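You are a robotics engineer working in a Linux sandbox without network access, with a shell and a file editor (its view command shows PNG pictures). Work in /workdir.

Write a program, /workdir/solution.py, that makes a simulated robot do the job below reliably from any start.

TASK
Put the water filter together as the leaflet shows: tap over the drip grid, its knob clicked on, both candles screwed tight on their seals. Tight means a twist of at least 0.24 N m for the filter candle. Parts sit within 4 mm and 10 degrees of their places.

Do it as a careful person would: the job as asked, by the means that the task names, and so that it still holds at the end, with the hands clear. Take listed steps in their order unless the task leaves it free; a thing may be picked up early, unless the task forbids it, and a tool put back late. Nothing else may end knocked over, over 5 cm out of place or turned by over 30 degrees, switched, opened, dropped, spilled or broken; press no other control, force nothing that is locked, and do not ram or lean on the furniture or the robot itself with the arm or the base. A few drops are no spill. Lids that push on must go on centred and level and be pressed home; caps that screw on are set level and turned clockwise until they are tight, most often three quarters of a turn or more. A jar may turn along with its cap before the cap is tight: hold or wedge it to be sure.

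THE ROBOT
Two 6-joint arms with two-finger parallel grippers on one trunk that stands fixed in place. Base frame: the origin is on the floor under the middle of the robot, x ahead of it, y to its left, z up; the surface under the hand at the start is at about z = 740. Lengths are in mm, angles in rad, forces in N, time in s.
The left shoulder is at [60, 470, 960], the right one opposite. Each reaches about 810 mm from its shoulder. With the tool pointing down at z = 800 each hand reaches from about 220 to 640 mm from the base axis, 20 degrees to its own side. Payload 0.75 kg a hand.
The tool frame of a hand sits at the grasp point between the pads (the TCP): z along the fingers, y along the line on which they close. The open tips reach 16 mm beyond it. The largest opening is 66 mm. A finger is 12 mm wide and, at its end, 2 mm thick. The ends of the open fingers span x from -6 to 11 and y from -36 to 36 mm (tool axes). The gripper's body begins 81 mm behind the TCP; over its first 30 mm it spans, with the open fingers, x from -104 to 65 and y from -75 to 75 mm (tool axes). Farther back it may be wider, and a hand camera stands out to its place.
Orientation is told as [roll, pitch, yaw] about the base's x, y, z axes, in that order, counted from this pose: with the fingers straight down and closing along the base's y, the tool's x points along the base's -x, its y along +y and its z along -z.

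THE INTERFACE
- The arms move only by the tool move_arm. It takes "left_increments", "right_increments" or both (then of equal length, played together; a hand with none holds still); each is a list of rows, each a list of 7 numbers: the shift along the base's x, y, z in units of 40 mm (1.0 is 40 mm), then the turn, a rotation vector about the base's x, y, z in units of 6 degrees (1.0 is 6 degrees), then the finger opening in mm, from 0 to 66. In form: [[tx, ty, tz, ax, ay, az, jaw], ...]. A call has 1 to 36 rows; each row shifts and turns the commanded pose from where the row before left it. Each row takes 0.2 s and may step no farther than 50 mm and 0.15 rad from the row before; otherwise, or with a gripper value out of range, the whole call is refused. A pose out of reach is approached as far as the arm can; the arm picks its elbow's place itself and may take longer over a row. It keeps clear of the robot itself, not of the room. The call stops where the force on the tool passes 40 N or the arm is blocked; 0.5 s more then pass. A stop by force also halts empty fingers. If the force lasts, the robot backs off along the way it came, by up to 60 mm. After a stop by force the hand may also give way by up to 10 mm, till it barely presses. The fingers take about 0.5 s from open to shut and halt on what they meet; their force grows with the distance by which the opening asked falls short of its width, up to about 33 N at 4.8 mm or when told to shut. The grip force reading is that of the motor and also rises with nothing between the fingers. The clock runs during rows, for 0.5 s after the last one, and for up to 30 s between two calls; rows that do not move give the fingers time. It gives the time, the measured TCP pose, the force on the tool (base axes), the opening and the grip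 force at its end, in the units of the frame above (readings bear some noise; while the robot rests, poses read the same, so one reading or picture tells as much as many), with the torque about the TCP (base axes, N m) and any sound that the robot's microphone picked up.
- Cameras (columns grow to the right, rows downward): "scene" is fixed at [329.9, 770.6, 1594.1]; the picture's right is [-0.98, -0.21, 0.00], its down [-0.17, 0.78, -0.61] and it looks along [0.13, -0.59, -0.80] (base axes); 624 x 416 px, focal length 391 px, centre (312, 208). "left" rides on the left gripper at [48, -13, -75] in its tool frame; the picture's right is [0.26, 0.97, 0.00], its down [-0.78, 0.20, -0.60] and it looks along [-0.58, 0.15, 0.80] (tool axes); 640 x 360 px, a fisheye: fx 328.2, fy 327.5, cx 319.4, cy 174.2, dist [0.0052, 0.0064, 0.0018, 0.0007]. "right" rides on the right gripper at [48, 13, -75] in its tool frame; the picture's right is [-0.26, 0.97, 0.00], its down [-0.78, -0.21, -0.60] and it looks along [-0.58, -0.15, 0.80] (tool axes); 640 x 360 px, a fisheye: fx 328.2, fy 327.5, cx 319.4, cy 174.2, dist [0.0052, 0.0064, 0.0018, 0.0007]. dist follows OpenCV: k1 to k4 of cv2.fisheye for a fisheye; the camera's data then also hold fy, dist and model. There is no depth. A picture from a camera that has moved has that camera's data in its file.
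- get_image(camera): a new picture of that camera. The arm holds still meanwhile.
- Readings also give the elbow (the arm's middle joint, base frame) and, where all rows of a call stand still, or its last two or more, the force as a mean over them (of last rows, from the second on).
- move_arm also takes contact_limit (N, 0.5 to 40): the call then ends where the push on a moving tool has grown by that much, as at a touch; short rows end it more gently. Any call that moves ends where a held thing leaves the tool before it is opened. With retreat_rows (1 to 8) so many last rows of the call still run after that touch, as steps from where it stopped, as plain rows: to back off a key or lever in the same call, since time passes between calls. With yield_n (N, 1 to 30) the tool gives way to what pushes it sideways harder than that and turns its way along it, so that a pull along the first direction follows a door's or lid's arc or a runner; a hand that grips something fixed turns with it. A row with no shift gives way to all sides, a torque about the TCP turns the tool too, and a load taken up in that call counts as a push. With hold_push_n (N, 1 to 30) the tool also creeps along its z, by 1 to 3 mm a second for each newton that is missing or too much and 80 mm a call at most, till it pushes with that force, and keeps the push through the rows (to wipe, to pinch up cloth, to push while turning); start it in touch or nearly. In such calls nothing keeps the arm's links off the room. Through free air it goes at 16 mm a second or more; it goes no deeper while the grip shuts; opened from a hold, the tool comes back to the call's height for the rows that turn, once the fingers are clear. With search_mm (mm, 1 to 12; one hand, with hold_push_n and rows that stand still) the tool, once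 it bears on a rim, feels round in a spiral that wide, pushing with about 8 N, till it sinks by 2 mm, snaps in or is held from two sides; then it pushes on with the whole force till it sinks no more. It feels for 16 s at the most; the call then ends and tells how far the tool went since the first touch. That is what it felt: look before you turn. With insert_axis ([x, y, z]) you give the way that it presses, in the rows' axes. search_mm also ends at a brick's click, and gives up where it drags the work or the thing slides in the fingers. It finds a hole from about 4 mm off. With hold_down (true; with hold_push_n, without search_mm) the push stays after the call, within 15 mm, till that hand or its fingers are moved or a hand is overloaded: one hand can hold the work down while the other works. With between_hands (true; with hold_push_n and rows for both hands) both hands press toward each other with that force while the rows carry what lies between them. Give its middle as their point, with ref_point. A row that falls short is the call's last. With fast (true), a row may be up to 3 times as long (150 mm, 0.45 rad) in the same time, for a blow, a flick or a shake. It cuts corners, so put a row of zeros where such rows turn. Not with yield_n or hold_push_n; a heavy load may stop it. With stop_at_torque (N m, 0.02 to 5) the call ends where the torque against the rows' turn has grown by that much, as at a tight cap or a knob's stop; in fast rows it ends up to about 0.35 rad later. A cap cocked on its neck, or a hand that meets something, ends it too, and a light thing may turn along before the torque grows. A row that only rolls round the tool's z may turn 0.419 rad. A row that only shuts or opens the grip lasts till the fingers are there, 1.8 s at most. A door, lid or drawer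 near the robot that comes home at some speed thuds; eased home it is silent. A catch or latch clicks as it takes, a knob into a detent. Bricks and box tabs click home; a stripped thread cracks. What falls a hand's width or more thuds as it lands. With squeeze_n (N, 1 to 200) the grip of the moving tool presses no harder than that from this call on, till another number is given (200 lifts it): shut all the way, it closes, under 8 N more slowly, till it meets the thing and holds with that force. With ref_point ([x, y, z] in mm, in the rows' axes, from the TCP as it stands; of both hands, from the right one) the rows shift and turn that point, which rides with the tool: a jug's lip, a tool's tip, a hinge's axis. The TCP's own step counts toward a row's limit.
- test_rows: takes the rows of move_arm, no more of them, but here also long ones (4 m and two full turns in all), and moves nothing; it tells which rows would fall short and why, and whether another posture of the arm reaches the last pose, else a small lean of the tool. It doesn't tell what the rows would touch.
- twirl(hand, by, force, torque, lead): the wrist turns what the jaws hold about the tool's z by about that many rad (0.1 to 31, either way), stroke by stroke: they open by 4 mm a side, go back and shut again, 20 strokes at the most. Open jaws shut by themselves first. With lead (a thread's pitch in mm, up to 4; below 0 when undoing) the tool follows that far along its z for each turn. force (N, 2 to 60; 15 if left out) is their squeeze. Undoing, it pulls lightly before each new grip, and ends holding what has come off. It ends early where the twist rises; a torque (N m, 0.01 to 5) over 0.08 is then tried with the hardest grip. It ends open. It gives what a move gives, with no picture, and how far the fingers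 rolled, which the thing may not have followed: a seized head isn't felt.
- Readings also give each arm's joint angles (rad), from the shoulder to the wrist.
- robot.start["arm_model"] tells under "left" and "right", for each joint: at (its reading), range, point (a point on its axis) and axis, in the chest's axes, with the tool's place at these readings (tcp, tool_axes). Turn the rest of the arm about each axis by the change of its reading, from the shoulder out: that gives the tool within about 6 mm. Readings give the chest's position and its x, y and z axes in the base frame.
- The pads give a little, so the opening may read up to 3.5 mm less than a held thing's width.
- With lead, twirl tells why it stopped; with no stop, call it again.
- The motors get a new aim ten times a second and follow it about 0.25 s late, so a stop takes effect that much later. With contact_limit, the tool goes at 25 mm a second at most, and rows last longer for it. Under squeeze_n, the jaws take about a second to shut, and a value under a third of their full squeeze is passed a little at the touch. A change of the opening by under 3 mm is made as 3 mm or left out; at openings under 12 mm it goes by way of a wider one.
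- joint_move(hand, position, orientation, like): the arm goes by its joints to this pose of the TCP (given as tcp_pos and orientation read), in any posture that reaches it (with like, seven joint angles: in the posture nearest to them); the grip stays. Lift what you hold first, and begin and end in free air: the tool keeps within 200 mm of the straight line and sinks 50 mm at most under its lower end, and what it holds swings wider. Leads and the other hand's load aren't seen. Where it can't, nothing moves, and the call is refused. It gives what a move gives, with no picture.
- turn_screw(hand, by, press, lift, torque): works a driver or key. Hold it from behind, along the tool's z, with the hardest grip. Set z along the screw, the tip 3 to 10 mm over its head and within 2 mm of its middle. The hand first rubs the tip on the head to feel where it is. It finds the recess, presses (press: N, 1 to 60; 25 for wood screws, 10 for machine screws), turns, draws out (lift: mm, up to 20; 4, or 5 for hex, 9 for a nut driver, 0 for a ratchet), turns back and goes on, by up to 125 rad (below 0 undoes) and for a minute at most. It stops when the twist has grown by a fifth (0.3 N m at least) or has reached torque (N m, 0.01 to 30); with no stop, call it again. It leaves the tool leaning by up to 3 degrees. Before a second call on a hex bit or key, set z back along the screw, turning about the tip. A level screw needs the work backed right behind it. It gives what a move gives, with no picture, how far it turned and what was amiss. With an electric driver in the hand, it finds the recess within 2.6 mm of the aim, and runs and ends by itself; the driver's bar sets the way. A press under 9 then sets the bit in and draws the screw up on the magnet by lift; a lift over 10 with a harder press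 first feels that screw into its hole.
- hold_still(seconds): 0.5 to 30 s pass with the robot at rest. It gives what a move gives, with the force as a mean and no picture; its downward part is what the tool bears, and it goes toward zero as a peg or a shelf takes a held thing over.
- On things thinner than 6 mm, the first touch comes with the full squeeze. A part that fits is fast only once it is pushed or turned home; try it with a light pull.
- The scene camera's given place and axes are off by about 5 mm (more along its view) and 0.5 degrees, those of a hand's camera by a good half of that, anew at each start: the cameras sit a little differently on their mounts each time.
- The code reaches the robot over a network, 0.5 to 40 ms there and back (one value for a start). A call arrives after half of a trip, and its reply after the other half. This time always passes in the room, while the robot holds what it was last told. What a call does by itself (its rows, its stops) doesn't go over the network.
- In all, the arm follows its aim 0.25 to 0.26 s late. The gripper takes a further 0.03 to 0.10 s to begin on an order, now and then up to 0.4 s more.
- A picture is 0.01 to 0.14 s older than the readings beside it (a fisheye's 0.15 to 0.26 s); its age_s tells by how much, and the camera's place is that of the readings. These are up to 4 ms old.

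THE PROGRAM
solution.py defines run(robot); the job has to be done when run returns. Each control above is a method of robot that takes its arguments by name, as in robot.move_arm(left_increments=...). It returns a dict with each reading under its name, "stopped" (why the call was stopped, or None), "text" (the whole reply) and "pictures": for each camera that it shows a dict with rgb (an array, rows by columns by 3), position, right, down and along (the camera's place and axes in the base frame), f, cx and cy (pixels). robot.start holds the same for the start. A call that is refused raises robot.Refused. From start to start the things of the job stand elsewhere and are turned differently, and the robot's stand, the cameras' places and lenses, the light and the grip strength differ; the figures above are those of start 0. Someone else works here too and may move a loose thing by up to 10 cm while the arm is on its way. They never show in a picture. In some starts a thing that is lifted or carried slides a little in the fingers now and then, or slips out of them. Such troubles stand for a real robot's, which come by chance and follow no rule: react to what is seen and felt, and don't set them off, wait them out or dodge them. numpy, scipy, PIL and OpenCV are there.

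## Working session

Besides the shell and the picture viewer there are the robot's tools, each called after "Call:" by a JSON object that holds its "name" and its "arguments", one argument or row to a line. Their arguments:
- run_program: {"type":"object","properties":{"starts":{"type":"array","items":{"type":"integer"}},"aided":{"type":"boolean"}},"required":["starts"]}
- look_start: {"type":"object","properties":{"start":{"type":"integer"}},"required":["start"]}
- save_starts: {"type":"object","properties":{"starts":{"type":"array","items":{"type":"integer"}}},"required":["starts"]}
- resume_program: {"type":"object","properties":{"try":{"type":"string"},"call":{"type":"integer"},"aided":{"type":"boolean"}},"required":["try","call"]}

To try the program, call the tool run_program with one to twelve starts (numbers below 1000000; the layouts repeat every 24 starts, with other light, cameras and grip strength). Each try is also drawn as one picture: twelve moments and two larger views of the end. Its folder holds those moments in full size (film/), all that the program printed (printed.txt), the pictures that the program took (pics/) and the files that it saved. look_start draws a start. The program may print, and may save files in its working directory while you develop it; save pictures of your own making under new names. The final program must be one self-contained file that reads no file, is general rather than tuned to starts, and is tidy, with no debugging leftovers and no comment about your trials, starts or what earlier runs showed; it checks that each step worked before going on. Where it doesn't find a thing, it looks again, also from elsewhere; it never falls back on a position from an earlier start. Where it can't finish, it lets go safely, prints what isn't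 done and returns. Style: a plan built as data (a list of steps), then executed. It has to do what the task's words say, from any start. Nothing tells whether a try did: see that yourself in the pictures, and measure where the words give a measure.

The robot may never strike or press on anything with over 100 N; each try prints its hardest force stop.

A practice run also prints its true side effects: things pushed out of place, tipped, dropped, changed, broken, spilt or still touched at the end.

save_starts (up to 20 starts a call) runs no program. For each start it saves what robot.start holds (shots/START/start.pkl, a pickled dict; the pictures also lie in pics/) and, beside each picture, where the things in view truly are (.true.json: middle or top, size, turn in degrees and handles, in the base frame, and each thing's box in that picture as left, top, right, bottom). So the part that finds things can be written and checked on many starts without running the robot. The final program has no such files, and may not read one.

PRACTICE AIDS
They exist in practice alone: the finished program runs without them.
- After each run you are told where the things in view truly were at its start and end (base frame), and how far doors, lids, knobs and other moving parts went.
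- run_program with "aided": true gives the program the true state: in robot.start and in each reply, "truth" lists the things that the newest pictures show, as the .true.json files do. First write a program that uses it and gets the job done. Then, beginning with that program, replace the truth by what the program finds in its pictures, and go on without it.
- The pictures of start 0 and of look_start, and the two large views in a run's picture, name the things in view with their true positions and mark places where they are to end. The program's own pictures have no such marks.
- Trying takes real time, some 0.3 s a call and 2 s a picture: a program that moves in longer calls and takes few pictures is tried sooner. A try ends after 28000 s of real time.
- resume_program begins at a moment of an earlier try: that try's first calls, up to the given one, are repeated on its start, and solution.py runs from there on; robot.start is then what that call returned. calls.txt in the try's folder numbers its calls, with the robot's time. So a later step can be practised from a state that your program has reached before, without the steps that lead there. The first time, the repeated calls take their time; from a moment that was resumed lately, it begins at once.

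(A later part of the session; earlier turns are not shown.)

```bash
cd /workdir; cat src/d_arm.py src/e_world.py
```

```text
# ---------------------------------------------------------------- the arms

SIDES = {"left": 1.0, "right": -1.0}
UPPER, FORE, TOOL, BEND = 305.94, 300.0, 199.7, 0.1974
LOWEST = np.array([-2.9, -1.7, 0.42, -2.2, 0.3, -2.95])
HIGHEST = np.array([2.9, 1.19, 2.9, 2.2, 2.16, 2.95])
DOWN = np.diag([-1.0, 1.0, -1.0])
STIFFNESS = np.array([90.0, 140.0, 260.0, 40.0, 40.0, 13.0]) * 1000
FRICTION = np.array([3.0, 18.0, 9.0, 3.0, 3.5, 3.5]) / 1000
NOT_WORTH_MOVING = np.array([0.6, 1.2, 0.9, 1.8, 1.8, 2.5]) / 1000

Chain = namedtuple("Chain", "tool jacobian shoulder elbow wrist")


def shoulder_of(hand):
    return np.array([60.0, 470.0 * SIDES[hand], 960.0])


def chain(hand, q):
    s, shoulder = -SIDES[hand], shoulder_of(hand)
    waist = about_z(s * q[0])
    elbow = shoulder + UPPER * waist @ about_y(q[1] + BEND)[:, 2]
    fore = waist @ about_y(q[1] + q[2]) @ about_z(s * q[3])
    wrist = elbow + FORE * fore[:, 2]
    R = fore @ about_y(q[4]) @ about_z(s * q[5])
    p = wrist + TOOL * R[:, 2]
    axes = np.array([s * UP, waist[:, 1], waist[:, 1], s * fore[:, 2], fore[:, 1], s * R[:, 2]])
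    levers = p - np.array([shoulder, shoulder, elbow, wrist, wrist, wrist])
    return Chain(Pose(p, R), np.vstack([np.cross(axes, levers).T, axes.T]), shoulder, elbow, wrist)


def joints_for(hand, tool):
    """Joint angles for a tool pose; where it is too far, those of the stretched arm."""
    s, w = -SIDES[hand], tool.p - TOOL * tool.R[:, 2] - shoulder_of(hand)
    bend = np.arccos(np.clip((w @ w - UPPER ** 2 - FORE ** 2) / (2 * UPPER * FORE), -1, 1))
    rise = np.arctan2(np.hypot(w[0], w[1]), w[2]) - np.arctan2(FORE * np.sin(bend), UPPER + FORE * np.cos(bend))
    M = (about_z(bearing(w)) @ about_y(rise + bend)).T @ tool.R
    return np.array([s * bearing(w), rise - BEND, bend + BEND, s * np.arctan2(M[1, 2], M[0, 2]),
                     np.arccos(np.clip(M[2, 2], -1, 1)), s * np.arctan2(M[2, 1], -M[2, 0])])


def within_range(q):
    return bool(((q > LOWEST) & (q < HIGHEST)).all())


def tool_axes(heading, lean=0.0):
    """Fingers down, then tipped by lean towards the heading; they close across that heading."""
    return about_z(heading) @ about_y(-lean) @ DOWN


def gravity_levers(q):
    return np.array([0, np.sin(q[1] + BEND), np.sin(q[1] + q[2]), 0, np.sin(q[1] + q[2] + q[4]), 0])


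def sag(q):
    """How far each joint rests beyond its command under the arm's own weight."""
    g = gravity_levers(q)
    return np.array([0, 0.017 * g[1] + 0.013 * g[2], 0.007 * g[2], 0, 0.003 * g[4], 0])


class Arm:
    """One arm in the terms of its own readings. It leads each joint's command by its sag and friction."""

    def __init__(self, robot, hand):
        self.robot, self.hand = robot, hand
        self.q, self.sense, self.travelled = None, np.zeros(6), 0.0
        self.lead = np.array([-FRICTION, FRICTION])
        self.jaw, self.load, self.heard = 66.0, np.zeros(6), ""
        self.read(robot.start)
        self.guess_aim()

    def read(self, reply):
        get = lambda key: np.array(reply[f"{self.hand}_{key}"], float)
        self.width, self.force, self.torque = float(get("width")), get("wrist_force"), get("wrist_torque")
        self.heard += str(reply.get("heard") or "")
        self.reading = Pose(get("tcp_pos"), Rotation.from_euler("xyz", get("orientation")).as_matrix() @ DOWN)
        self.stand_at(self.reading, np.delete(get("joint angles"), 2))

    def stand_at(self, reading, q):
        c = chain(self.hand, q)
        scale = np.array([10, 10, 10, 1000, 1000, 1000])
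        A = np.vstack([c.jacobian * scale[:, None], 700 * np.eye(6)])
        q = q + np.linalg.lstsq(A, np.r_[c.tool.to(reading) * scale, np.zeros(6)], rcond=None)[0]
        if self.q is not None:
            self.sense = np.clip(self.sense + (q - self.q) / 0.002, -1, 1)
            self.travelled += np.abs(q - self.q).max()
        self.q = q

    def guess_aim(self):
        self.aim = chain(self.hand, self.q - sag(self.q)).tool

    def reset(self, q):
        """Goes to these joint angles by a move that sets the command outright."""
        aim = chain(self.hand, q).tool
        angles = Rotation.from_matrix(aim.R @ DOWN).as_euler("xyz")
        self.read(self.robot.joint_move(hand=self.hand, position=aim.p.tolist(), orientation=angles.tolist(),
                                        like=np.insert(q, 2, 0).tolist()))
        self.aim, self.lead = aim, np.array([-FRICTION, FRICTION])

    def send(self, aims, jaws=None, **options):
        rows = []
        for aim, self.jaw in zip(aims, jaws or [self.jaw] * len(aims)):
            d = self.aim.to(aim)
            n = int(max(np.linalg.norm(d[:3]) / 49, np.linalg.norm(d[3:]) / 0.148)) + 1
            rows += [np.r_[d[:3] / n / 40, np.degrees(d[3:]) / n / 6, self.jaw].tolist()] * n
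            self.aim = aim
        for i in range(0, len(rows), 36):
            reply = self.robot.move_arm(**{f"{self.hand}_increments": rows[i:i + 36]}, **options)
            self.read(reply)
            if reply["stopped"] or any("out of reach" in key for key in reply):
                self.guess_aim()
                break
        return reply

    def follow(self, path, wrench=None, learn=0.0):
        """Runs through these joint angles, a row for each; with a wrench the tool then keeps pushing with it."""
        at, sense, aims = self.q.copy(), np.zeros(6), []
        give = lambda q, w: chain(self.hand, q).jacobian.T @ w / STIFFNESS
        lead = lambda s: self.lead.mean(0) + s * (self.lead[1] - self.lead[0]) / 2
        aim = lambda q, s, w=0: chain(self.hand, q - sag(q) + lead(s) + give(q, self.load + w)).tool
        for q in path:
            moving = np.abs(q - at) > NOT_WORTH_MOVING
            sense, at = np.where(moving, np.sign(q - at), sense), np.where(moving, q, at)
            aims += [aim(at, sense)] if aims else [aim(self.q, 0.7 * sense), aim(at, sense)]
        if wrench is None:
            aims += [aims[-1], aim(at, 0)]
        else:
            aims += [aim(at, sense, share * np.array(wrench)) for share in (0.25, 0.5, 0.75, 1, 1)]
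        reply = self.send(aims)
        if not reply["stopped"]:
            miss = np.clip(at - self.q, -0.012, 0.012) * learn * np.abs(sense)
            self.lead += miss * np.where(sense == np.array([[-1], [1]]), 1.0, 0.6)
        return reply

    def roll(self, angle):
        """Turns the tool about its own axis, by the last joint alone."""
        n = int(abs(angle) / 0.41) + 1
        row = np.r_[0, 0, 0, self.aim.R[:, 2] * np.degrees(angle) / n / 6, self.jaw].tolist()
        reply = self.robot.move_arm(**{f"{self.hand}_increments": [row] * n})
        self.read(reply)
        self.aim = self.aim @ Pose(R=about_z(angle))
        return reply

    def grip(self, opening, **options):
        self.jaw = float(opening)
        return self.send([self.aim] * 4, **options)

    def relax(self, opening):
        """Takes the strain off the joints, then opens the fingers."""
        rest = chain(self.hand, self.q - sag(self.q) + self.lead.mean(0)).tool
        return self.send([rest] * 6, jaws=[self.jaw] * 2 + [opening] * 4)


# ---------------------------------------------------------------- what is believed about arms, cameras and parts

def carried(lever):
    """Maps the shift and turn of a frame to those of a point that rides on it at this lever."""
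    M = np.eye(6)
    M[:3, 3:] = np.cross(np.eye(3), lever).T
    return M


def twice(R):
    return np.kron(np.eye(2), R)


def spread(sideways, upward, tilt, spin):
    return np.diag(np.array([sideways, sideways, upward, tilt, tilt, spin], float) ** 2)


class Belief:
    """Named poses and vectors with the joint covariance of their errors: an extended Kalman filter."""

    def __init__(self):
        self.value, self.index, self.cov = {}, {}, np.zeros((0, 0))

    def rows(self, name):
        return np.eye(len(self.cov))[self.index[name]]

    def set(self, name, value, noise, source=None):
        """Gives an entry a new value, whose error is the noise plus source times the errors so far."""
        if name not in self.index:
            self.index[name] = slice(len(self.cov), len(self.cov) + len(noise))
            self.cov = np.pad(self.cov, (0, len(noise)))
        F = np.eye(len(self.cov))
        F[self.index[name]] = 0 if source is None else np.pad(source, ((0, 0), (0, len(F) - source.shape[1])))
        self.cov = F @ self.cov @ F.T
        self.cov[self.index[name], self.index[name]] += noise
        self.value[name] = value

    def shifted(self, dx):
        steps = {name: dx[i] for name, i in self.index.items()}
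        return {name: v.moved(steps[name][:3], steps[name][3:]) if isinstance(v, Pose) else v + steps[name]
                for name, v in self.value.items()}

    def gain(self, G, information):
        return np.linalg.solve(np.eye(len(G)) + G @ self.cov @ G.T @ information, G @ self.cov).T

    def update(self, G, information, pull):
        """Takes in a measurement of G times the errors, given as information matrix and information vector."""
        K = self.gain(G, information)
        self.value = self.shifted(K @ pull)
        self.cov = self.cov - K @ information @ G @ self.cov
        self.cov = (self.cov + self.cov.T) / 2

    def observe(self, G, residual, sigma):
        information = np.diag(np.broadcast_to(1 / np.square(sigma), len(G)))
        self.update(G, information, information @ residual)


Term = namedtuple("Term", "edges A G offsets strengths contrast")
Sighting = namedtuple("Sighting", "samples match")
UNSEEN = Sighting(0, 0.0)
PLAY = 0.0013
MODEL_ERROR = spread(0.2, 0.4, 0.003, 0.004)


def edge_term(view, bodies, index, G, cov, span=None):
    """The edges of bodies[index] as equations in its pose before the camera, whose error is G times that of cov."""
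    e, pose = edges_of(view, bodies, index), bodies[index][1]
    if len(e.uv) < 6:
        return None
    points = pose.out(e.points)
    g = twist_jacobian(view, view.pose.into(points), e.normal)[:, :3] @ view.pose.R.T
    A = np.hstack([g, np.cross(points - pose.p, g)])
    if span is None:
        span = int(np.clip(3 * np.sqrt(((A @ (G @ cov @ G.T)) * A).sum(1).max()) + 3, 4, 45))
    contrast = np.minimum(np.linalg.norm(np.log((e.outside + 10) / (e.inside + 10)), axis=1) / 0.6, 1) ** 2
    return Term(e, A, G, *peaks(view, e, span, 3 + span // 12), contrast)


def edge_equations(term, shift, sigma):
    """Information and pull of a part's edges on its pose before the camera, once it is shifted so far."""
    r, w = likeliest(term.offsets, term.strengths, term.A @ shift, sigma)
    weighted = term.A.T * w / (3 * sigma ** 2)
    soften = np.linalg.inv(np.eye(6) + weighted @ term.A @ MODEL_ERROR)
    match = (w * term.contrast).sum() / (term.contrast.sum() + 1e-9)
    return soften @ weighted @ term.A, soften @ weighted @ (r + term.A @ shift), match


def best_shift(term, cov):
    """The pose error that fits a part's edges best, sought from many starts within what its covariance allows."""
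    values, vectors = np.linalg.eigh(cov)
    root = vectors * np.sqrt(np.maximum(values, 0))
    B = term.A @ root
    blur = np.sqrt((B * B).sum(1).mean())
    u = np.random.default_rng(0).normal(size=(48 if blur > 1.5 else 6, 6)) * 1.3
    u[0] = 0
    for sigma in np.repeat(np.geomspace(max(0.8, 0.4 * blur), 0.8, 4), 3):
        r, w = likeliest(term.offsets, term.strengths, u @ B.T, sigma)
        weighted = B.T * w[:, None] / sigma ** 2
        u = u + np.linalg.solve(weighted @ B + np.eye(6), weighted @ r[..., None] - u[..., None])[..., 0]
    return root @ u[((w * (0.2 + term.contrast)).sum(1) - 0.5 * (u * u).sum(1)).argmax()]


class World(Belief):
    """The true places of the tools, the cameras and the parts, as far as readings and pictures tell them."""

    def __init__(self, robot, arms):
        super().__init__()
        self.robot, self.arms = robot, arms
        self.holder, self.stated_mount = {}, {}
        self.set("scene", View(robot.start["pictures"]["scene"]).pose, spread(5, 7, 0.009, 0.009))
        for hand, arm in arms.items():
            offsets, flex = [0.015, 0.01, 0.01, 0.045, 0.035, 0.045], [0.004] * 6
            backlash = -np.array([0.4, 1.2, 1.5, 0.8, 1.3, 0.6]) / 1000
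            self.set((hand, "joints"), np.r_[np.zeros(12), backlash], np.diag(np.r_[offsets, flex, [0.0007] * 6] ** 2))
            self.set((hand, "play"), np.zeros(6), PLAY ** 2 * np.eye(6))
            self.set((hand, "shift"), np.zeros(3), np.diag([64.0, 64.0, 16.0]))
            self.set((hand, "mount"), nominal_mount(SIDES[hand]), spread(2.5, 2.5, 0.0035, 0.0035))
            self.observe(self.frame(hand)[1][:3], np.zeros(3), 4.0)
            self.stated_mount[hand] = arm.reading.inv() @ View(robot.start["pictures"][hand]).pose

    # ---- frames

    def joint_error(self, hand, q, sense):
        features = np.hstack([np.eye(6), np.diag(gravity_levers(q)), np.diag(sense)])
        return features @ self.value[hand, "joints"] + self.value[hand, "play"], features

    def links(self, hand, q):
        """The true chain of an arm at the readings q."""
        c = chain(hand, q + self.joint_error(hand, q, self.arms[hand].sense)[0])
        return c._replace(tool=c.tool.moved(self.value[hand, "shift"]))

    def readings_for(self, hand, tool):
        """The joint readings at which the tool truly has this pose."""
        q, arm = joints_for(hand, tool.moved(-self.value[hand, "shift"])), self.arms[hand]
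        way = q - self.joint_error(hand, q, arm.sense)[0] - arm.q
        return q - self.joint_error(hand, q, np.where(np.abs(way) > 0.004, np.sign(way), arm.sense))[0]

    def frame(self, name):
        """The pose of a tool, camera or part in the room, and how it depends on the errors."""
        if name in SIDES:
            arm = self.arms[name]
            c, features = self.links(name, arm.q), self.joint_error(name, arm.q, arm.sense)[1]
            G = c.jacobian @ (features @ self.rows((name, "joints")) + self.rows((name, "play")))
            G[:3] += self.rows((name, "shift"))
            return c.tool, G
        hand = name[0] if isinstance(name, tuple) else self.holder.get(name)
        if hand is None:
            return self.value[name], self.rows(name)
        tool, G = self.frame(hand)
        return tool @ self.value[name], carried(tool.R @ self.value[name].p) @ G + twice(tool.R) @ self.rows(name)

    def pose(self, name):
        if name in SIDES:
            return self.links(name, self.arms[name].q).tool
        return self.pose(self.holder[name]) @ self.value[name] if self.holder.get(name) else self.value[name]

    @property
    def parts(self):
        return list(self.holder)

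    def held_by(self, hand):
        return next((part for part, holder in self.holder.items() if holder == hand), None)

    # ---- changes

    def put(self, part, pose, noise, on=None):
        """The part now stands at this pose; on names the part or tool from whose frame that was reckoned."""
        source = None
        if on is not None:
            base, G = self.frame(on)
            source = carried(pose.p - base.p) @ G
        self.holder[part] = None
        self.set(part, pose, noise, source)

    def put_on_table(self, part, xy, yaw, doubt):
        self.put(part, Pose([xy[0], xy[1], TABLE], about_z(yaw)), spread(doubt, 0.2, 0.001, doubt / 70))

    def forget(self, parts):
        self.holder = {part: hand for part, hand in self.holder.items() if part not in parts}

    def hold(self, part, hand, pose_in_tool):
        self.holder[part] = hand
        self.set(part, pose_in_tool, np.zeros((6, 6)))

    def loosen(self, name, noise):
        """Adds doubt to a pose; a held part turns about the point between the pads."""
        M = carried(self.value[name].p) if self.holder.get(name) else np.eye(6)
        self.cov[self.index[name], self.index[name]] += M @ noise @ M.T

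    def loosen_together(self, parts, noise):
        S = sum(self.rows(part).T @ carried(self.value[part].p - self.value[parts[0]].p) for part in parts)
        self.cov += S @ noise @ S.T

    def age_play(self):
        for hand, arm in self.arms.items():
            kept, arm.travelled = np.exp(-arm.travelled / 0.25), 0.0
            self.set((hand, "play"), kept * self.value[hand, "play"], (1 - kept ** 2) * PLAY ** 2 * np.eye(6),
                     kept * self.rows((hand, "play")))

    # ---- pictures

    def take(self, camera):
        """A new picture, with its camera's true pose and with the robot blanked out."""
        view = View(self.robot.get_image(camera=camera)["pictures"][camera])
        view.camera = (camera, "mount") if camera in SIDES else camera
        if camera in SIDES:
            self.arms[camera].stand_at(view.pose @ self.stated_mount[camera].inv(), self.arms[camera].q)
        self.age_play()
        return view

    def hide_robot(self, view):
        view.pose, view.free = self.frame(view.camera)[0], np.ones_like(view.free)
        for hand, arm in self.arms.items():
            c, hulls = self.links(hand, arm.q), finger_hulls(arm.width)
            own = view.camera == (hand, "mount")
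            hulls = [c.tool.out(hull) for hull in (hulls if own else hulls + PALM_HULLS)]
            limbs = [(c.shoulder, c.elbow, 70), (c.elbow, c.wrist, 45), (c.wrist, c.tool.out([0, 0, -110]), 45)]
            blank_out(view, hulls + ([] if own else [limb_hull(*limb) for limb in limbs]), 4)

    def term(self, view, part, span=None):
        view.pose, camera_errors = self.frame(view.camera)
        pose, G = self.frame(part)
        bodies = [(SHAPES[kind_of(p)], self.pose(p)) for p in self.parts]
        return edge_term(view, bodies, self.parts.index(part), G - carried(pose.p - view.pose.p) @ camera_errors, self.cov, span)

    def swing_camera(self, view):
        """Finds the turn of a hand's camera at which all parts together fit best, while it is still far off."""
        terms = [(t.edges, self.pose(p)) for p in self.parts if (t := self.term(view, p, 4))]
        if not terms:
            return
        score = cv2.dilate(np.vstack([responses(view, e, 45)[0] for e, _ in terms]), np.ones((1, 3)))
        J = np.vstack([twist_jacobian(view, view.pose.into(p.out(e.points)), e.normal)[:, 3:] for e, p in terms])
        score, J = score[::1 + len(J) // 500], J[::1 + len(J) // 500]
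        fine, coarse = np.arange(-0.1, 0.101, 0.005), np.arange(-0.075, 0.076, 0.015)
        turns = np.stack(np.meshgrid(fine, fine, coarse), -1).reshape(-1, 3)
        totals = [score[np.arange(len(J)), np.clip(np.round(w @ J.T).astype(int) + 45, 0, 90)].sum(1)
                  for w in np.array_split(turns, 8)]
        best, G = -view.pose.R @ turns[np.concatenate(totals).argmax()], self.frame(view.camera)[1]
        self.observe(G, np.r_[0, 0, 0, best], np.array([6, 6, 6, 0.012, 0.012, 0.012]))

    def fit(self, view, parts=None):
        """Corrects the belief by a picture, and tells how well each part was seen where it is now believed to be."""
        self.hide_robot(view)
        prior_value, prior_cov = dict(self.value), self.cov
        G = self.frame(view.camera)[1][3:]
        if view.camera != "scene" and np.trace(G @ self.cov @ G.T) > 0.02 ** 2:
            self.swing_camera(view)
        worth = {p: t.contrast.sum() for p in parts or self.parts if (t := self.term(view, p, 4))}
        seen, trusted = {}, []
        for part in sorted(worth, key=worth.get, reverse=True):
            term = self.term(view, part)
            if term:
                information, pull, match = edge_equations(term, best_shift(term, term.G @ self.cov @ term.G.T), 0.8)
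                seen[part] = Sighting(term.contrast.sum(), match)
                if match > 0.3:
                    self.update(term.G, information, pull)
                    trusted.append(part)
        for sigma in (1.2, 0.7):
            terms = {p: t for p in trusted if (t := self.term(view, p, 4))}
            dx = np.zeros(len(self.cov))
            for name, v in prior_value.items():
                dx[self.index[name]] = v.to(self.value[name]) if isinstance(v, Pose) else self.value[name] - v
            self.value, self.cov = dict(prior_value), prior_cov
            if not terms:
                break
            G, shifts = np.vstack([t.G for t in terms.values()]), np.zeros((len(terms), 6))
            for _ in range(4):
                equations = [edge_equations(t, shift, sigma) for t, shift in zip(terms.values(), shifts)]
                information = block_diag(*[e[0] for e in equations])
                pull = np.concatenate([e[1] for e in equations]) + information @ G @ dx
                shifts = (G @ (self.gain(G, information) @ pull - dx)).reshape(-1, 6)
            self.update(G, information, pull)
            seen.update({p: Sighting(t.contrast.sum(), e[2]) for (p, t), e in zip(terms.items(), equations)})
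        view.pose = self.frame(view.camera)[0]
        return seen

    def measure_mount(self, hand, view):
        """Finds how a hand's camera sits, from its picture of the fingers; tells whether they were clear enough."""
        mount, fit = fit_mount(view, nominal_mount(SIDES[hand]), self.arms[hand].width)
        if fit > 0.7:
            self.observe(self.rows((hand, "mount")), self.value[hand, "mount"].to(mount),
                         np.array([0.3, 0.3, 0.5, 0.0025, 0.0025, 0.0025]))
        return fit > 0.7
```

```bash
cd /workdir; cat src/f_find.py src/g_plan.py
```

```text
# ---------------------------------------------------------------- finding the parts and the table

# A level ring of a part, at a height and a place in its frame, that shows a colour ("not ..." for any other).
Mark = namedtuple("Mark", "colour z inner outer at", defaults=((0, 0),))
MARKS = {
    "stand": [Mark("blue", 68, 60, 90), Mark("blue", 60, 0, 50), Mark("not blue", 68, 102, 112),
              Mark("blue", 12, 0, 29, (TAP, 0)), Mark("not blue", 10, 0, 8, (TAP + 52, 0)),
              Mark("not blue", 10, 0, 8, (TAP + 20, 50)), Mark("not blue", 10, 0, 8, (TAP + 20, -50))],
    "grid": [Mark("pale", 17, 18, 28), Mark("not pale", 12, 40, 48)],
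    "tap tank": [Mark("ice", 60, 0, 75), Mark("not ice", 60, 125, 135), Mark("tinted", 38, 0, 9, (TAP, 0)),
                 Mark("not tinted", 36, 0, 8, (TAP + 34, 0)), Mark("not tinted", 36, 0, 8, (TAP + 14, 36)),
                 Mark("not tinted", 36, 0, 8, (TAP + 14, -36))],
    "knob": [Mark("red", 13, 0, 10), Mark("not red", 9, 22, 28)],
    "cage": [Mark("pale", 32, 8, 27), Mark("pale", 60, 0, 5), Mark("not pale", 32, 38, 46)],
    "dish": [Mark("blue", 22, 45, 86), Mark("not blue", 8, 0, 13), Mark("not blue", 25, 100, 110)],
    "cartridge": [Mark("dark", 48, 0, 24), Mark("not dark", 35, 42, 50)],
    "candle tank": [Mark("stud", 27, 0, 5, (STUD, 0)), Mark("not blue", 27, 15, 24, (STUD, 0)),
                    Mark("stud", 27, 0, 5, (-STUD, 0)), Mark("not blue", 27, 15, 24, (-STUD, 0)), Mark("not ice", 40, 0, 70)],
    "seal": [Mark("red", 7, 10, 16), Mark("not red", 5, 23, 29)],
    "candle": [Mark("pale", 62, 0, 20), Mark("not pale", 62, 34, 42)],
    "lid": [Mark("blue", 14, 60, 87), Mark("blue", 10, 0, 11), Mark("not blue", 13, 97, 107)],
}
CELL = 3.0
SEARCH_X, SEARCH_Y = np.meshgrid(np.arange(130, 880, CELL), np.arange(-700, 1000, CELL), indexing="ij")

Find = namedtuple("Find", "score kind pose")
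Table = namedtuple("Table", "front right left")


def ramp(x, a, b):
    return np.clip((x - a) / (b - a), 0, 1)


class Chart:
    """A picture's colours, measured against the wood of the table and laid out on level planes."""

    def __init__(self, view):
        self.view, self.planes = view, {}
        log = np.log(view.rgb + 6)
        tones = np.dstack([log[..., 0] - log[..., 1], log[..., 2] - log[..., 1], log[..., 1]])
        middle = (abs(SEARCH_X - 540) < 220) & (abs(SEARCH_Y - 150) < 550)
        wood = view.sample(tones, self.plane(0)[0])[middle & self.plane(0)[1]]
        wood = wood[(wood[:, 0] > 0.03) & (wood[:, 0] < 0.4) & (wood[:, 1] < -0.2)]
        red, blue, light = np.moveaxis(tones - (np.median(wood, 0) if len(wood) > 200 else [0.13, -0.3, 4.9]), 2, 0)
        tinted = ramp(blue, 0.09, 0.16) * ramp(blue, 0.55, 0.42) * ramp(red, 0.05, 0)
        self.colours = {
            "blue": ramp(blue, 0.38, 0.52) * ramp(red, -0.15, -0.28), "stud": ramp(blue, 0.2, 0.45) * ramp(red, -0.1, -0.24),
            "red": ramp(red, 0.1, 0.26), "tinted": tinted, "pale": tinted * ramp(light, -0.35, -0.08),
            "ice": tinted * ramp(red, -0.1, -0.16) * ramp(light, -0.8, -0.55),
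            "dark": ramp(light, -0.6, -0.9) * ramp(blue, 0.55, 0.42),
            "wood": ramp(abs(blue), 0.15, 0.09) * ramp(abs(red), 0.1, 0.06) * ramp(light, -0.7, -0.45)}

    def plane(self, z):
        """The pixels of a level plane's cells, and which of them can be seen."""
        if z not in self.planes:
            uv = self.view.pixels(np.dstack([SEARCH_X, SEARCH_Y, np.full_like(SEARCH_X, TABLE + z)]))
            self.planes[z] = uv, self.view.sample(self.view.free, uv, 0) > 0
        return self.planes[z]

    def shows(self, mark):
        """For each cell, how much of this mark is seen round it."""
        uv, free = self.plane(mark.z)
        colour = self.view.sample(self.colours[mark.colour.split()[-1]].astype(np.float32), uv)
        colour = np.where(free, 1 - colour, 0.8) if mark.colour.startswith("not") else np.where(free, colour, 0.3)
        n = int(mark.outer / CELL)
        r = CELL * np.hypot(*np.mgrid[-n:n + 1, -n:n + 1])
        ring = ((r >= mark.inner) & (r <= mark.outer)).astype(np.float32)
        return cv2.filter2D(colour.astype(np.float32), -1, ring / ring.sum())

    def guesses(self, kind, allowed, count):
        """The likeliest places for a kind of part, by its colours alone."""
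        layers = [(np.array(mark.at) / CELL, np.log(np.maximum(self.shows(mark), 0.01))) for mark in MARKS[kind]]
        yaws = np.arange(72) * np.pi / 36 if any(at.any() for at, _ in layers) else [0.0]
        best, best_yaw = np.full(allowed.shape, -np.inf), np.zeros(allowed.shape)
        for yaw in yaws:
            total = sum(np.roll(layer, np.round(-about_z(yaw)[:2, :2] @ at).astype(int), (0, 1)) for at, layer in layers)
            best_yaw, best = np.where(total > best, yaw, best_yaw), np.maximum(best, total)
        best = np.where(allowed, np.exp(best / np.sqrt(len(layers) + 2)), 0)
        for _ in range(count):
            i = np.unravel_index(best.argmax(), best.shape)
            if best[i] < 0.42:
                return
            yield best[i], Pose([SEARCH_X[i], SEARCH_Y[i], TABLE], about_z(best_yaw[i]))
            best[np.hypot(SEARCH_X - SEARCH_X[i], SEARCH_Y - SEARCH_Y[i]) < 12 + RADIUS[kind] / 3] = 0

    def table_votes(self):
        """Which cells of the table's plane are seen as wood (1), as something else (-1) or not at all (0)."""
        uv, free = self.plane(0)
        return np.where(self.view.sample(self.colours["wood"].astype(np.float32), uv) > 0.5, 1, -1) * free


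def table_from(votes):
    """The front, right and left edges of the table, from the votes of several pictures."""
    wood, seen = np.any(np.array(votes) > 0, axis=0), np.any(np.array(votes) != 0, axis=0)

    def edge(axis, band, places, start, step):
        count, share = (np.compress(band, a, axis).sum(axis) for a in (seen, wood))
        i = np.abs(places - start).argmin()
        while 0 < i < len(places) - 1 and count[i] > 12 and share[i] > 0.45 * count[i]:
            i += step
        return float(places[i - step])

    xs, ys = SEARCH_X[:, 0], SEARCH_Y[0]
    return Table(edge(1, abs(ys - 150) < 500, xs, 340, -1),
                 edge(0, abs(xs - 560) < 240, ys, -330, -1), edge(0, abs(xs - 560) < 240, ys, 600, 1))


def discs(part, pose):
    """Middles and radii of the discs that a part covers on the table."""
    return [(pose.out([*s.at, 0])[:2], max(c[0] for c in s.profile)) for s in SHAPES[kind_of(part)]]


def gaps_to(points, others):
    """The distance from each point on the table to the nearest of these discs."""
    return np.min([np.linalg.norm(points - middle, axis=-1) - radius for middle, radius in others] +
                  [np.full(points.shape[:-1], 999.0)], axis=0)


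def try_out(view, kind, pose, bodies):
    """How well the edges of a part are seen near a guessed pose, and the pose at which they fit."""
    for doubt in (6.0, 1.5):
        cov = spread(doubt, doubt / 6, doubt / 1000, doubt / 70)
        term = edge_term(view, bodies + [(SHAPES[kind], pose)], len(bodies), np.eye(6), cov)
        if term is None:
            return UNSEEN, pose
        shift = best_shift(term, cov)
        pose, match = pose.moved(shift[:3], shift[3:]), edge_equations(term, shift, 0.8)[2]
    return Sighting(term.contrast.sum(), match), pose


def finds_of(charts, kind, allowed, bodies, count):
    """Places where a part of this kind may be, each judged by all the pictures that show it."""
    guesses, finds = [], []
    for look, guess in sorted((g for chart in charts for g in chart.guesses(kind, allowed, count)), key=lambda g: -g[0]):
        if len(guesses) < count + 2 and all(np.linalg.norm(g.to(guess) * [1, 1, 1, 0, 0, 60]) > 14 for g in guesses):
            guesses.append(guess)
            trials = [try_out(chart.view, kind, guess, bodies) for chart in charts]
            agreed = [seen.samples * seen.match for seen, _ in trials]
            score = np.sqrt(look) * sum(agreed) / (sum(seen.samples for seen, _ in trials) + 6)
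            finds.append(Find(score, kind, trials[np.argmax(agreed)][1]))
    return finds


def search(charts, wanted, known, allowed):
    """Finds as many parts of each kind as are wanted, in the allowed cells and beside the known parts."""
    known, chosen = list(known), []
    for group in ([k for k in wanted if RADIUS[k] > 50], [k for k in wanted if RADIUS[k] <= 50]):
        bodies = [(SHAPES[kind], pose) for kind, pose in known]
        room = gaps_to(np.dstack([SEARCH_X, SEARCH_Y]), [disc for kind, pose in known for disc in discs(kind, pose)])
        finds = [find for kind in sorted(set(group)) for find in
                 finds_of(charts, kind, allowed & (room > RADIUS[kind] - 12), bodies, 3 + 2 * group.count(kind))]
        spots = []
        for find in sorted((f for f in finds if f.score > 0.3), key=lambda f: -f.score):
            near = lambda f: np.linalg.norm(f.pose.p - find.pose.p) < RADIUS[f.kind] + RADIUS[find.kind] - 12
            spot = next((spot for spot in spots if near(next(iter(spot.values())))), None)
            spots.append({find.kind: find}) if spot is None else spot.setdefault(find.kind, find)
        scores = np.array([[spot[kind].score if kind in spot else 0 for spot in spots] for kind in group])
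        pairs = zip(*linear_sum_assignment(scores.reshape(len(group), len(spots)), maximize=True))
        chosen += [spots[j][group[i]] for i, j in pairs if group[i] in spots[j]]
        known += [(find.kind, find.pose) for find in chosen]
    return chosen


# ---------------------------------------------------------------- grasps and free ways

class Trouble(Exception):
    """Something did not go as it should."""


# radius: 0 round the part's axis, else astride its rim. height: of the pinch over the foot. inset: of the pinch from
# the fingertips. width: of what is pinched. lean: the most that the fingers may lean. weight: of the part (N).
Pinch = namedtuple("Pinch", "radius height inset width lean weight squeeze", defaults=(200,))
PINCHES = {
    "stand": Pinch(92.7, 66.0, 4.0, 4, 0.80, 0.0),
    "grid": Pinch(0, 14.0, 4.5, 60, 0.55, 0.3),
    "tap tank": Pinch(86.7, 106.0, 11.0, 3, 0.66, 3.0),
    "knob": Pinch(0, 10.0, 6.5, 26, 0.55, 0.1),
    "cage": Pinch(0, 54.0, 11.0, 14, 0.66, 0.8),
    "dish": Pinch(86.2, 23.5, 8.0, 7, 0.66, 1.2),
    "cartridge": Pinch(0, 47.0, 6.0, 54, 0.66, 0.5),
    "candle tank": Pinch(86.7, 84.0, 11.0, 3, 0.66, 2.8),
    "seal": Pinch(0, 5.5, 3.5, 34, 0.40, 0.05, 8),
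    "candle": Pinch(0, 56.0, 6.0, 50, 0.55, 1.6),
    "lid": Pinch(0, 34.0, 10.0, 28, 0.66, 1.2),
}
HULLS = {kind: hull_points(kind) for kind in SHAPES}
PALM = np.array([(x, y, -81) for x in np.linspace(-45, 65, 7) for y in np.linspace(-75, 75, 9)]
                + [(x, y, z) for x in (-115, -95, -75, -55) for y in (-35, -12, 12, 35) for z in (-78, -120)]
                + [(x, y, -130) for x in (-45, 10, 65) for y in (-75, -25, 25, 75)]
                + [(x, y, -70) for x in (40, 60) for y in (-22, 0, 22)], float)
FINGER = np.vstack([np.linspace(FINGER_HULLS[0][i], FINGER_HULLS[0][j], 7) for i, j in ((1, 3), (2, 5))]
                   + [[(15.5, 31, -50), (26, 18, -50), (-28, 7, -57), (18, 33, -70)]])
FOREARM = 42.0

Grasp = namedtuple("Grasp", "hand bearing side lean")
Move = namedtuple("Move", "cost grasp target")
NO_MOVE = Move(np.inf, None, None)
LEANS = (0, 0.13, -0.13, 0.26, -0.26, 0.39, 0.52, 0.65, 0.78)


def hand_points(opening):
    return np.vstack([*on_fingers(FINGER, opening), PALM])


def forearm_points(links):
    return np.vstack([np.linspace(links.elbow, links.wrist, 9), links.tool.out([0, 0, -160])])


def gap_for(kind):
    """The opening with which the fingers go to a part."""
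    return min(66.0, PINCHES[kind].width + 18.0)


def loose_for(kind):
    """The opening with which they let it go."""
    return min(66.0, PINCHES[kind].width + 8.0)


def tool_on(kind, pose, grasp):
    """The tool's pose for a grasp of a part that stands upright at pose; bearing counts in the room."""
    pinch = PINCHES[kind]
    R = tool_axes(grasp.bearing + grasp.side * np.pi / 2, grasp.lean)
    point = pose.p + pinch.radius * level(grasp.bearing) + pinch.height * UP
    return Pose(point - R @ [2.5, 0, 16 - pinch.inset], R)


def effort(hand, tool):
    """How awkward a tool pose is for an arm; infinite where it cannot be had."""
    q = joints_for(hand, tool)
    if not within_range(q):
        return np.inf
    return (max(0, 0.95 - q[2]) * 3.5) ** 2 + (max(0, 0.7 - q[4]) * 4) ** 2 + (q[3] / 1.5) ** 2 + (q[5] / 2.4) ** 2


def stances(hand, kind, pose, lean, offset, lift):
    """Effort, grasp and tool pose for each way to hold a part at this pose, and so much higher, with this lean."""
    found = []
    for side, k in product((-1, 1) if PINCHES[kind].radius else (1,), range(24)):
        grasp = Grasp(hand, k * np.pi / 12 + offset, side, lean)
        tool = tool_on(kind, pose, grasp)
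        cost = effort(hand, tool.up(lift))
        if cost < np.inf and (cost := max(cost, effort(hand, tool))) < np.inf:
            found.append((cost, grasp, tool))
    return found


def drawn_in(hand, tool):
    """The tool pose, brought towards the shoulder as far as is needed to reach it."""
    w = tool.p - TOOL * tool.R[:, 2] - shoulder_of(hand)
    excess = np.hypot(w[0], w[1]) - np.sqrt(max(592 ** 2 - w[2] ** 2, 200 ** 2))
    return tool.moved(-max(excess, 0) * level(bearing(w)))


def line(a, b, step=12.0):
    d = a.to(b)
    n = int(max(np.linalg.norm(d[:3]), 200 * np.linalg.norm(d[3:])) / step) + 2
    return [a.moved(t * d[:3], t * d[3:]) for t in np.linspace(0, 1, n)]


def climb(hand, tool, height, swing):
    """Poses that lead up to a height, within reach; once well up, they swing round the shoulder by so much."""
    shoulder, poses = Pose(shoulder_of(hand)), [tool]
    rise = max(0.0, height - tool.p[2])
    for h in np.linspace(0, rise, int(rise / 12) + 2)[1:]:
        swung = shoulder @ Pose(R=about_z(swing * ramp(h, 30, 130))) @ shoulder.inv()
        poses.append(drawn_in(hand, swung @ tool.up(h)))
    return poses


def paced(hand, path, step):
    """Joint angles along a path, spaced for a gentle start and a gentle end."""
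    tools = [chain(hand, q).tool for q in path]
    strides = [a.to(b) for a, b in zip(tools, tools[1:])]
    way = np.r_[0, np.cumsum([max(np.linalg.norm(d[:3]), 180 * np.linalg.norm(d[3:]), 1e-6) for d in strides])]
    stops = [0.0]
    while stops[-1] < way[-1]:
        stops.append(stops[-1] + min(step, 5 + stops[-1], 2.5 + 0.4 * (way[-1] - stops[-1])))
    return list(np.array([np.interp(stops[1:], way, column) for column in np.array(path).T]).T)


class Space:
    """Distances between a hand, with what it holds, and everything else."""

    def __init__(self, world):
        self.world = world

    def arm_points(self, hand, q, opening):
        c = self.world.links(hand, q)
        return np.vstack([c.tool.out(hand_points(opening))[::3], forearm_points(c)])

    def clearance(self, hand, tools, opening, load=None, skip=(), places=None):
        """The least gap at these tool poses. load is a kind and its pose in the tool; places replaces the parts'."""
        local = hand_points(opening)
        gap = min(40.0, min(tool.out(local[2 * len(FINGER):])[:, 2].min() for tool in tools) - TABLE)
        if load:
            local = np.vstack([local, load[1].out(HULLS[load[0]])])
        bodies = [(np.vstack([tool.out(local) for tool in tools]), 0),
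                  (np.vstack([forearm_points(chain(hand, joints_for(hand, tool))) for tool in tools]), FOREARM)]
        if places is None:
            places = {p: self.world.pose(p) for p in self.world.parts if self.world.holder[p] != hand}
        for part, pose in places.items():
            for points, girth in bodies if part not in skip else ():
                kind, q, within = kind_of(part), pose.into(points), gap + girth
                near = (q[:, 2] < HEIGHT[kind] + within) & (np.hypot(q[:, 0], q[:, 1]) < EXTENT[kind] + within)
                if near.any():
                    gap = min(gap, distance_to(kind, q[near]).min() - girth)
        return gap

    def gap_to_other_arm(self, hand, qs):
        other = self.world.arms[other_than(hand)]
        theirs = cKDTree(self.arm_points(other.hand, other.q, other.width))
        return min(theirs.query(self.arm_points(hand, q, 40))[0].min() for q in qs) - 45

    def route(self, hand, goal):
        """Legs of joint angles that lead to the goal: straight there, or up, across and down."""
        world, arm = self.world, self.world.arms[hand]
        part, start = world.held_by(hand), world.pose(hand)
        load, opening = part and (kind_of(part), world.value[part]), max(arm.width, arm.jaw)
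        if not within_range(world.readings_for(hand, goal) * 0.995 + [0, 0, 0.03, 0, 0, 0]):
            raise Trouble("a pose is out of reach")
        wanted = min(16, self.clearance(hand, [start], opening, load) - 1, self.clearance(hand, [goal], opening, load) - 1)
        (low, high), routes = sorted([start.p[2], goal.p[2]]), []
        heights = [low - 1, high] + [low + h for h in (25, 50, 85, 120, 160, 200, 250, 300, 350, 400) if low + h < 1200]
        for swing, height in product((0, 0.2, -0.2, 0.4, -0.4), heights):
            up, down = (climb(hand, end, height, swing * (end.p[2] < low + 60)) for end in (start, goal))
            a, b = up[-1], down[-1]
            qa, qb = world.readings_for(hand, a), world.readings_for(hand, b)
            legs = [[world.readings_for(hand, t) for t in up],
                    list(np.linspace(qa, qb, int(np.abs(qb - qa).max() / 0.04 + np.linalg.norm(a.p - b.p) / 30) + 2)),
                    [world.readings_for(hand, t) for t in down[::-1]]]
            across = [world.links(hand, q).tool for q in legs[1]]
            ends = self.clearance(hand, up + down, opening, load) - wanted
            far = np.linalg.norm(a.p[:2] - b.p[:2]) > 60
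            middle = self.clearance(hand, across, opening, load) - (16 if far else wanted)
            floor = min(t.out(load[1].out(HULLS[load[0]]) if load else [[0, 0, 16]])[:, 2].min() for t in across) - TABLE
            margin = min(ends, middle, floor - 15 * far, self.gap_to_other_arm(hand, sum(legs, [])[::2]))
            routes.append((margin, [leg for leg in legs if np.abs(leg[-1] - leg[0]).max() > 0.002]))
            if margin >= 0:
                break
        margin, legs = max(routes, key=lambda r: r[0])
        if margin < -12:
            raise Trouble("there is no free way")
        return legs

    def outlook(self, hand, point, distance, heading=None):
        """A tool pose in free air from which the hand's camera shows this point above the fingers."""
        mount, options = self.world.value[hand, "mount"], []
        sight = mount.out(distance * unit(np.array([0, -0.22, 1])))
        for k, lean in product(range(24), (-0.4, -0.2, 0, 0.2, 0.4, 0.6)):
            R = tool_axes(k * np.pi / 12, lean)
            tool = Pose(point - R @ sight, R)
            away = 0 if heading is None else wrap(k * np.pi / 12 - heading) ** 2
            options.append((effort(hand, tool) + 3 * lean ** 2 + away, tool))
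        for cost, tool in sorted(options, key=lambda o: o[0]):
            if cost < np.inf and self.clearance(hand, [tool], 66) > 25:
                return tool
        return None

    def cramp(self, hand, part, tool, opening, places):
        """A cost for how near the open hand comes to other things on its way down to this pose."""
        last, way = (self.clearance(hand, [tool.up(h) for h in heights], opening, skip=[part], places=places)
                     for heights in ((0,), (10, 25, 45)))
        return np.inf if min(last, way) < 1.5 else (max(0, 14 - min(last + 6, way)) / 7) ** 2

    def best_move(self, part, source, target, turns=None, places=None, lift=35, most_lean=0.7):
        """The cheapest way to take a part at source and set it at target.

        turns lists the turns about the upright that the part may be given; None allows any.
        """
        kind, options = kind_of(part), []
        for hand, lean in product(SIDES, [a for a in LEANS if abs(a) <= min(most_lean, PINCHES[kind].lean)]):
            takes = stances(hand, kind, source, lean, 0, 35)
            for angle in turns or [0] if takes else ():
                for (c1, g1, t1), (c2, g2, t2) in product(takes, stances(hand, kind, target, lean, angle, lift)):
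                    twist = abs(wrap(g2.bearing - g1.bearing - angle))
                    if g1.side == g2.side and (turns is None or twist < 0.01):
                        blind = bool(PINCHES[kind].radius) and g1.side != SIDES[hand]
                        options.append((c1 + c2 + 4 * lean ** 2 + 0.1 * twist + blind, g1, t1, g2, t2))
        best, cramps = NO_MOVE, {}
        for cost, g1, t1, g2, t2 in sorted(options, key=lambda o: o[0]):
            if cost >= best.cost:
                break
            for end, g, t, opening in ((0, g1, t1, gap_for(kind)), (1, g2, t2, loose_for(kind))):
                if cost < best.cost:
                    if (end, g) not in cramps:
                        cramps[end, g] = self.cramp(g.hand, part, t, opening, places)
                    cost += cramps[end, g]
            if cost < best.cost:
                best = Move(cost, g1, Pose(target.p, about_z(source.yaw + g2.bearing - g1.bearing)))
        return best


def other_than(hand):
    return "left" if hand == "right" else "right"
```

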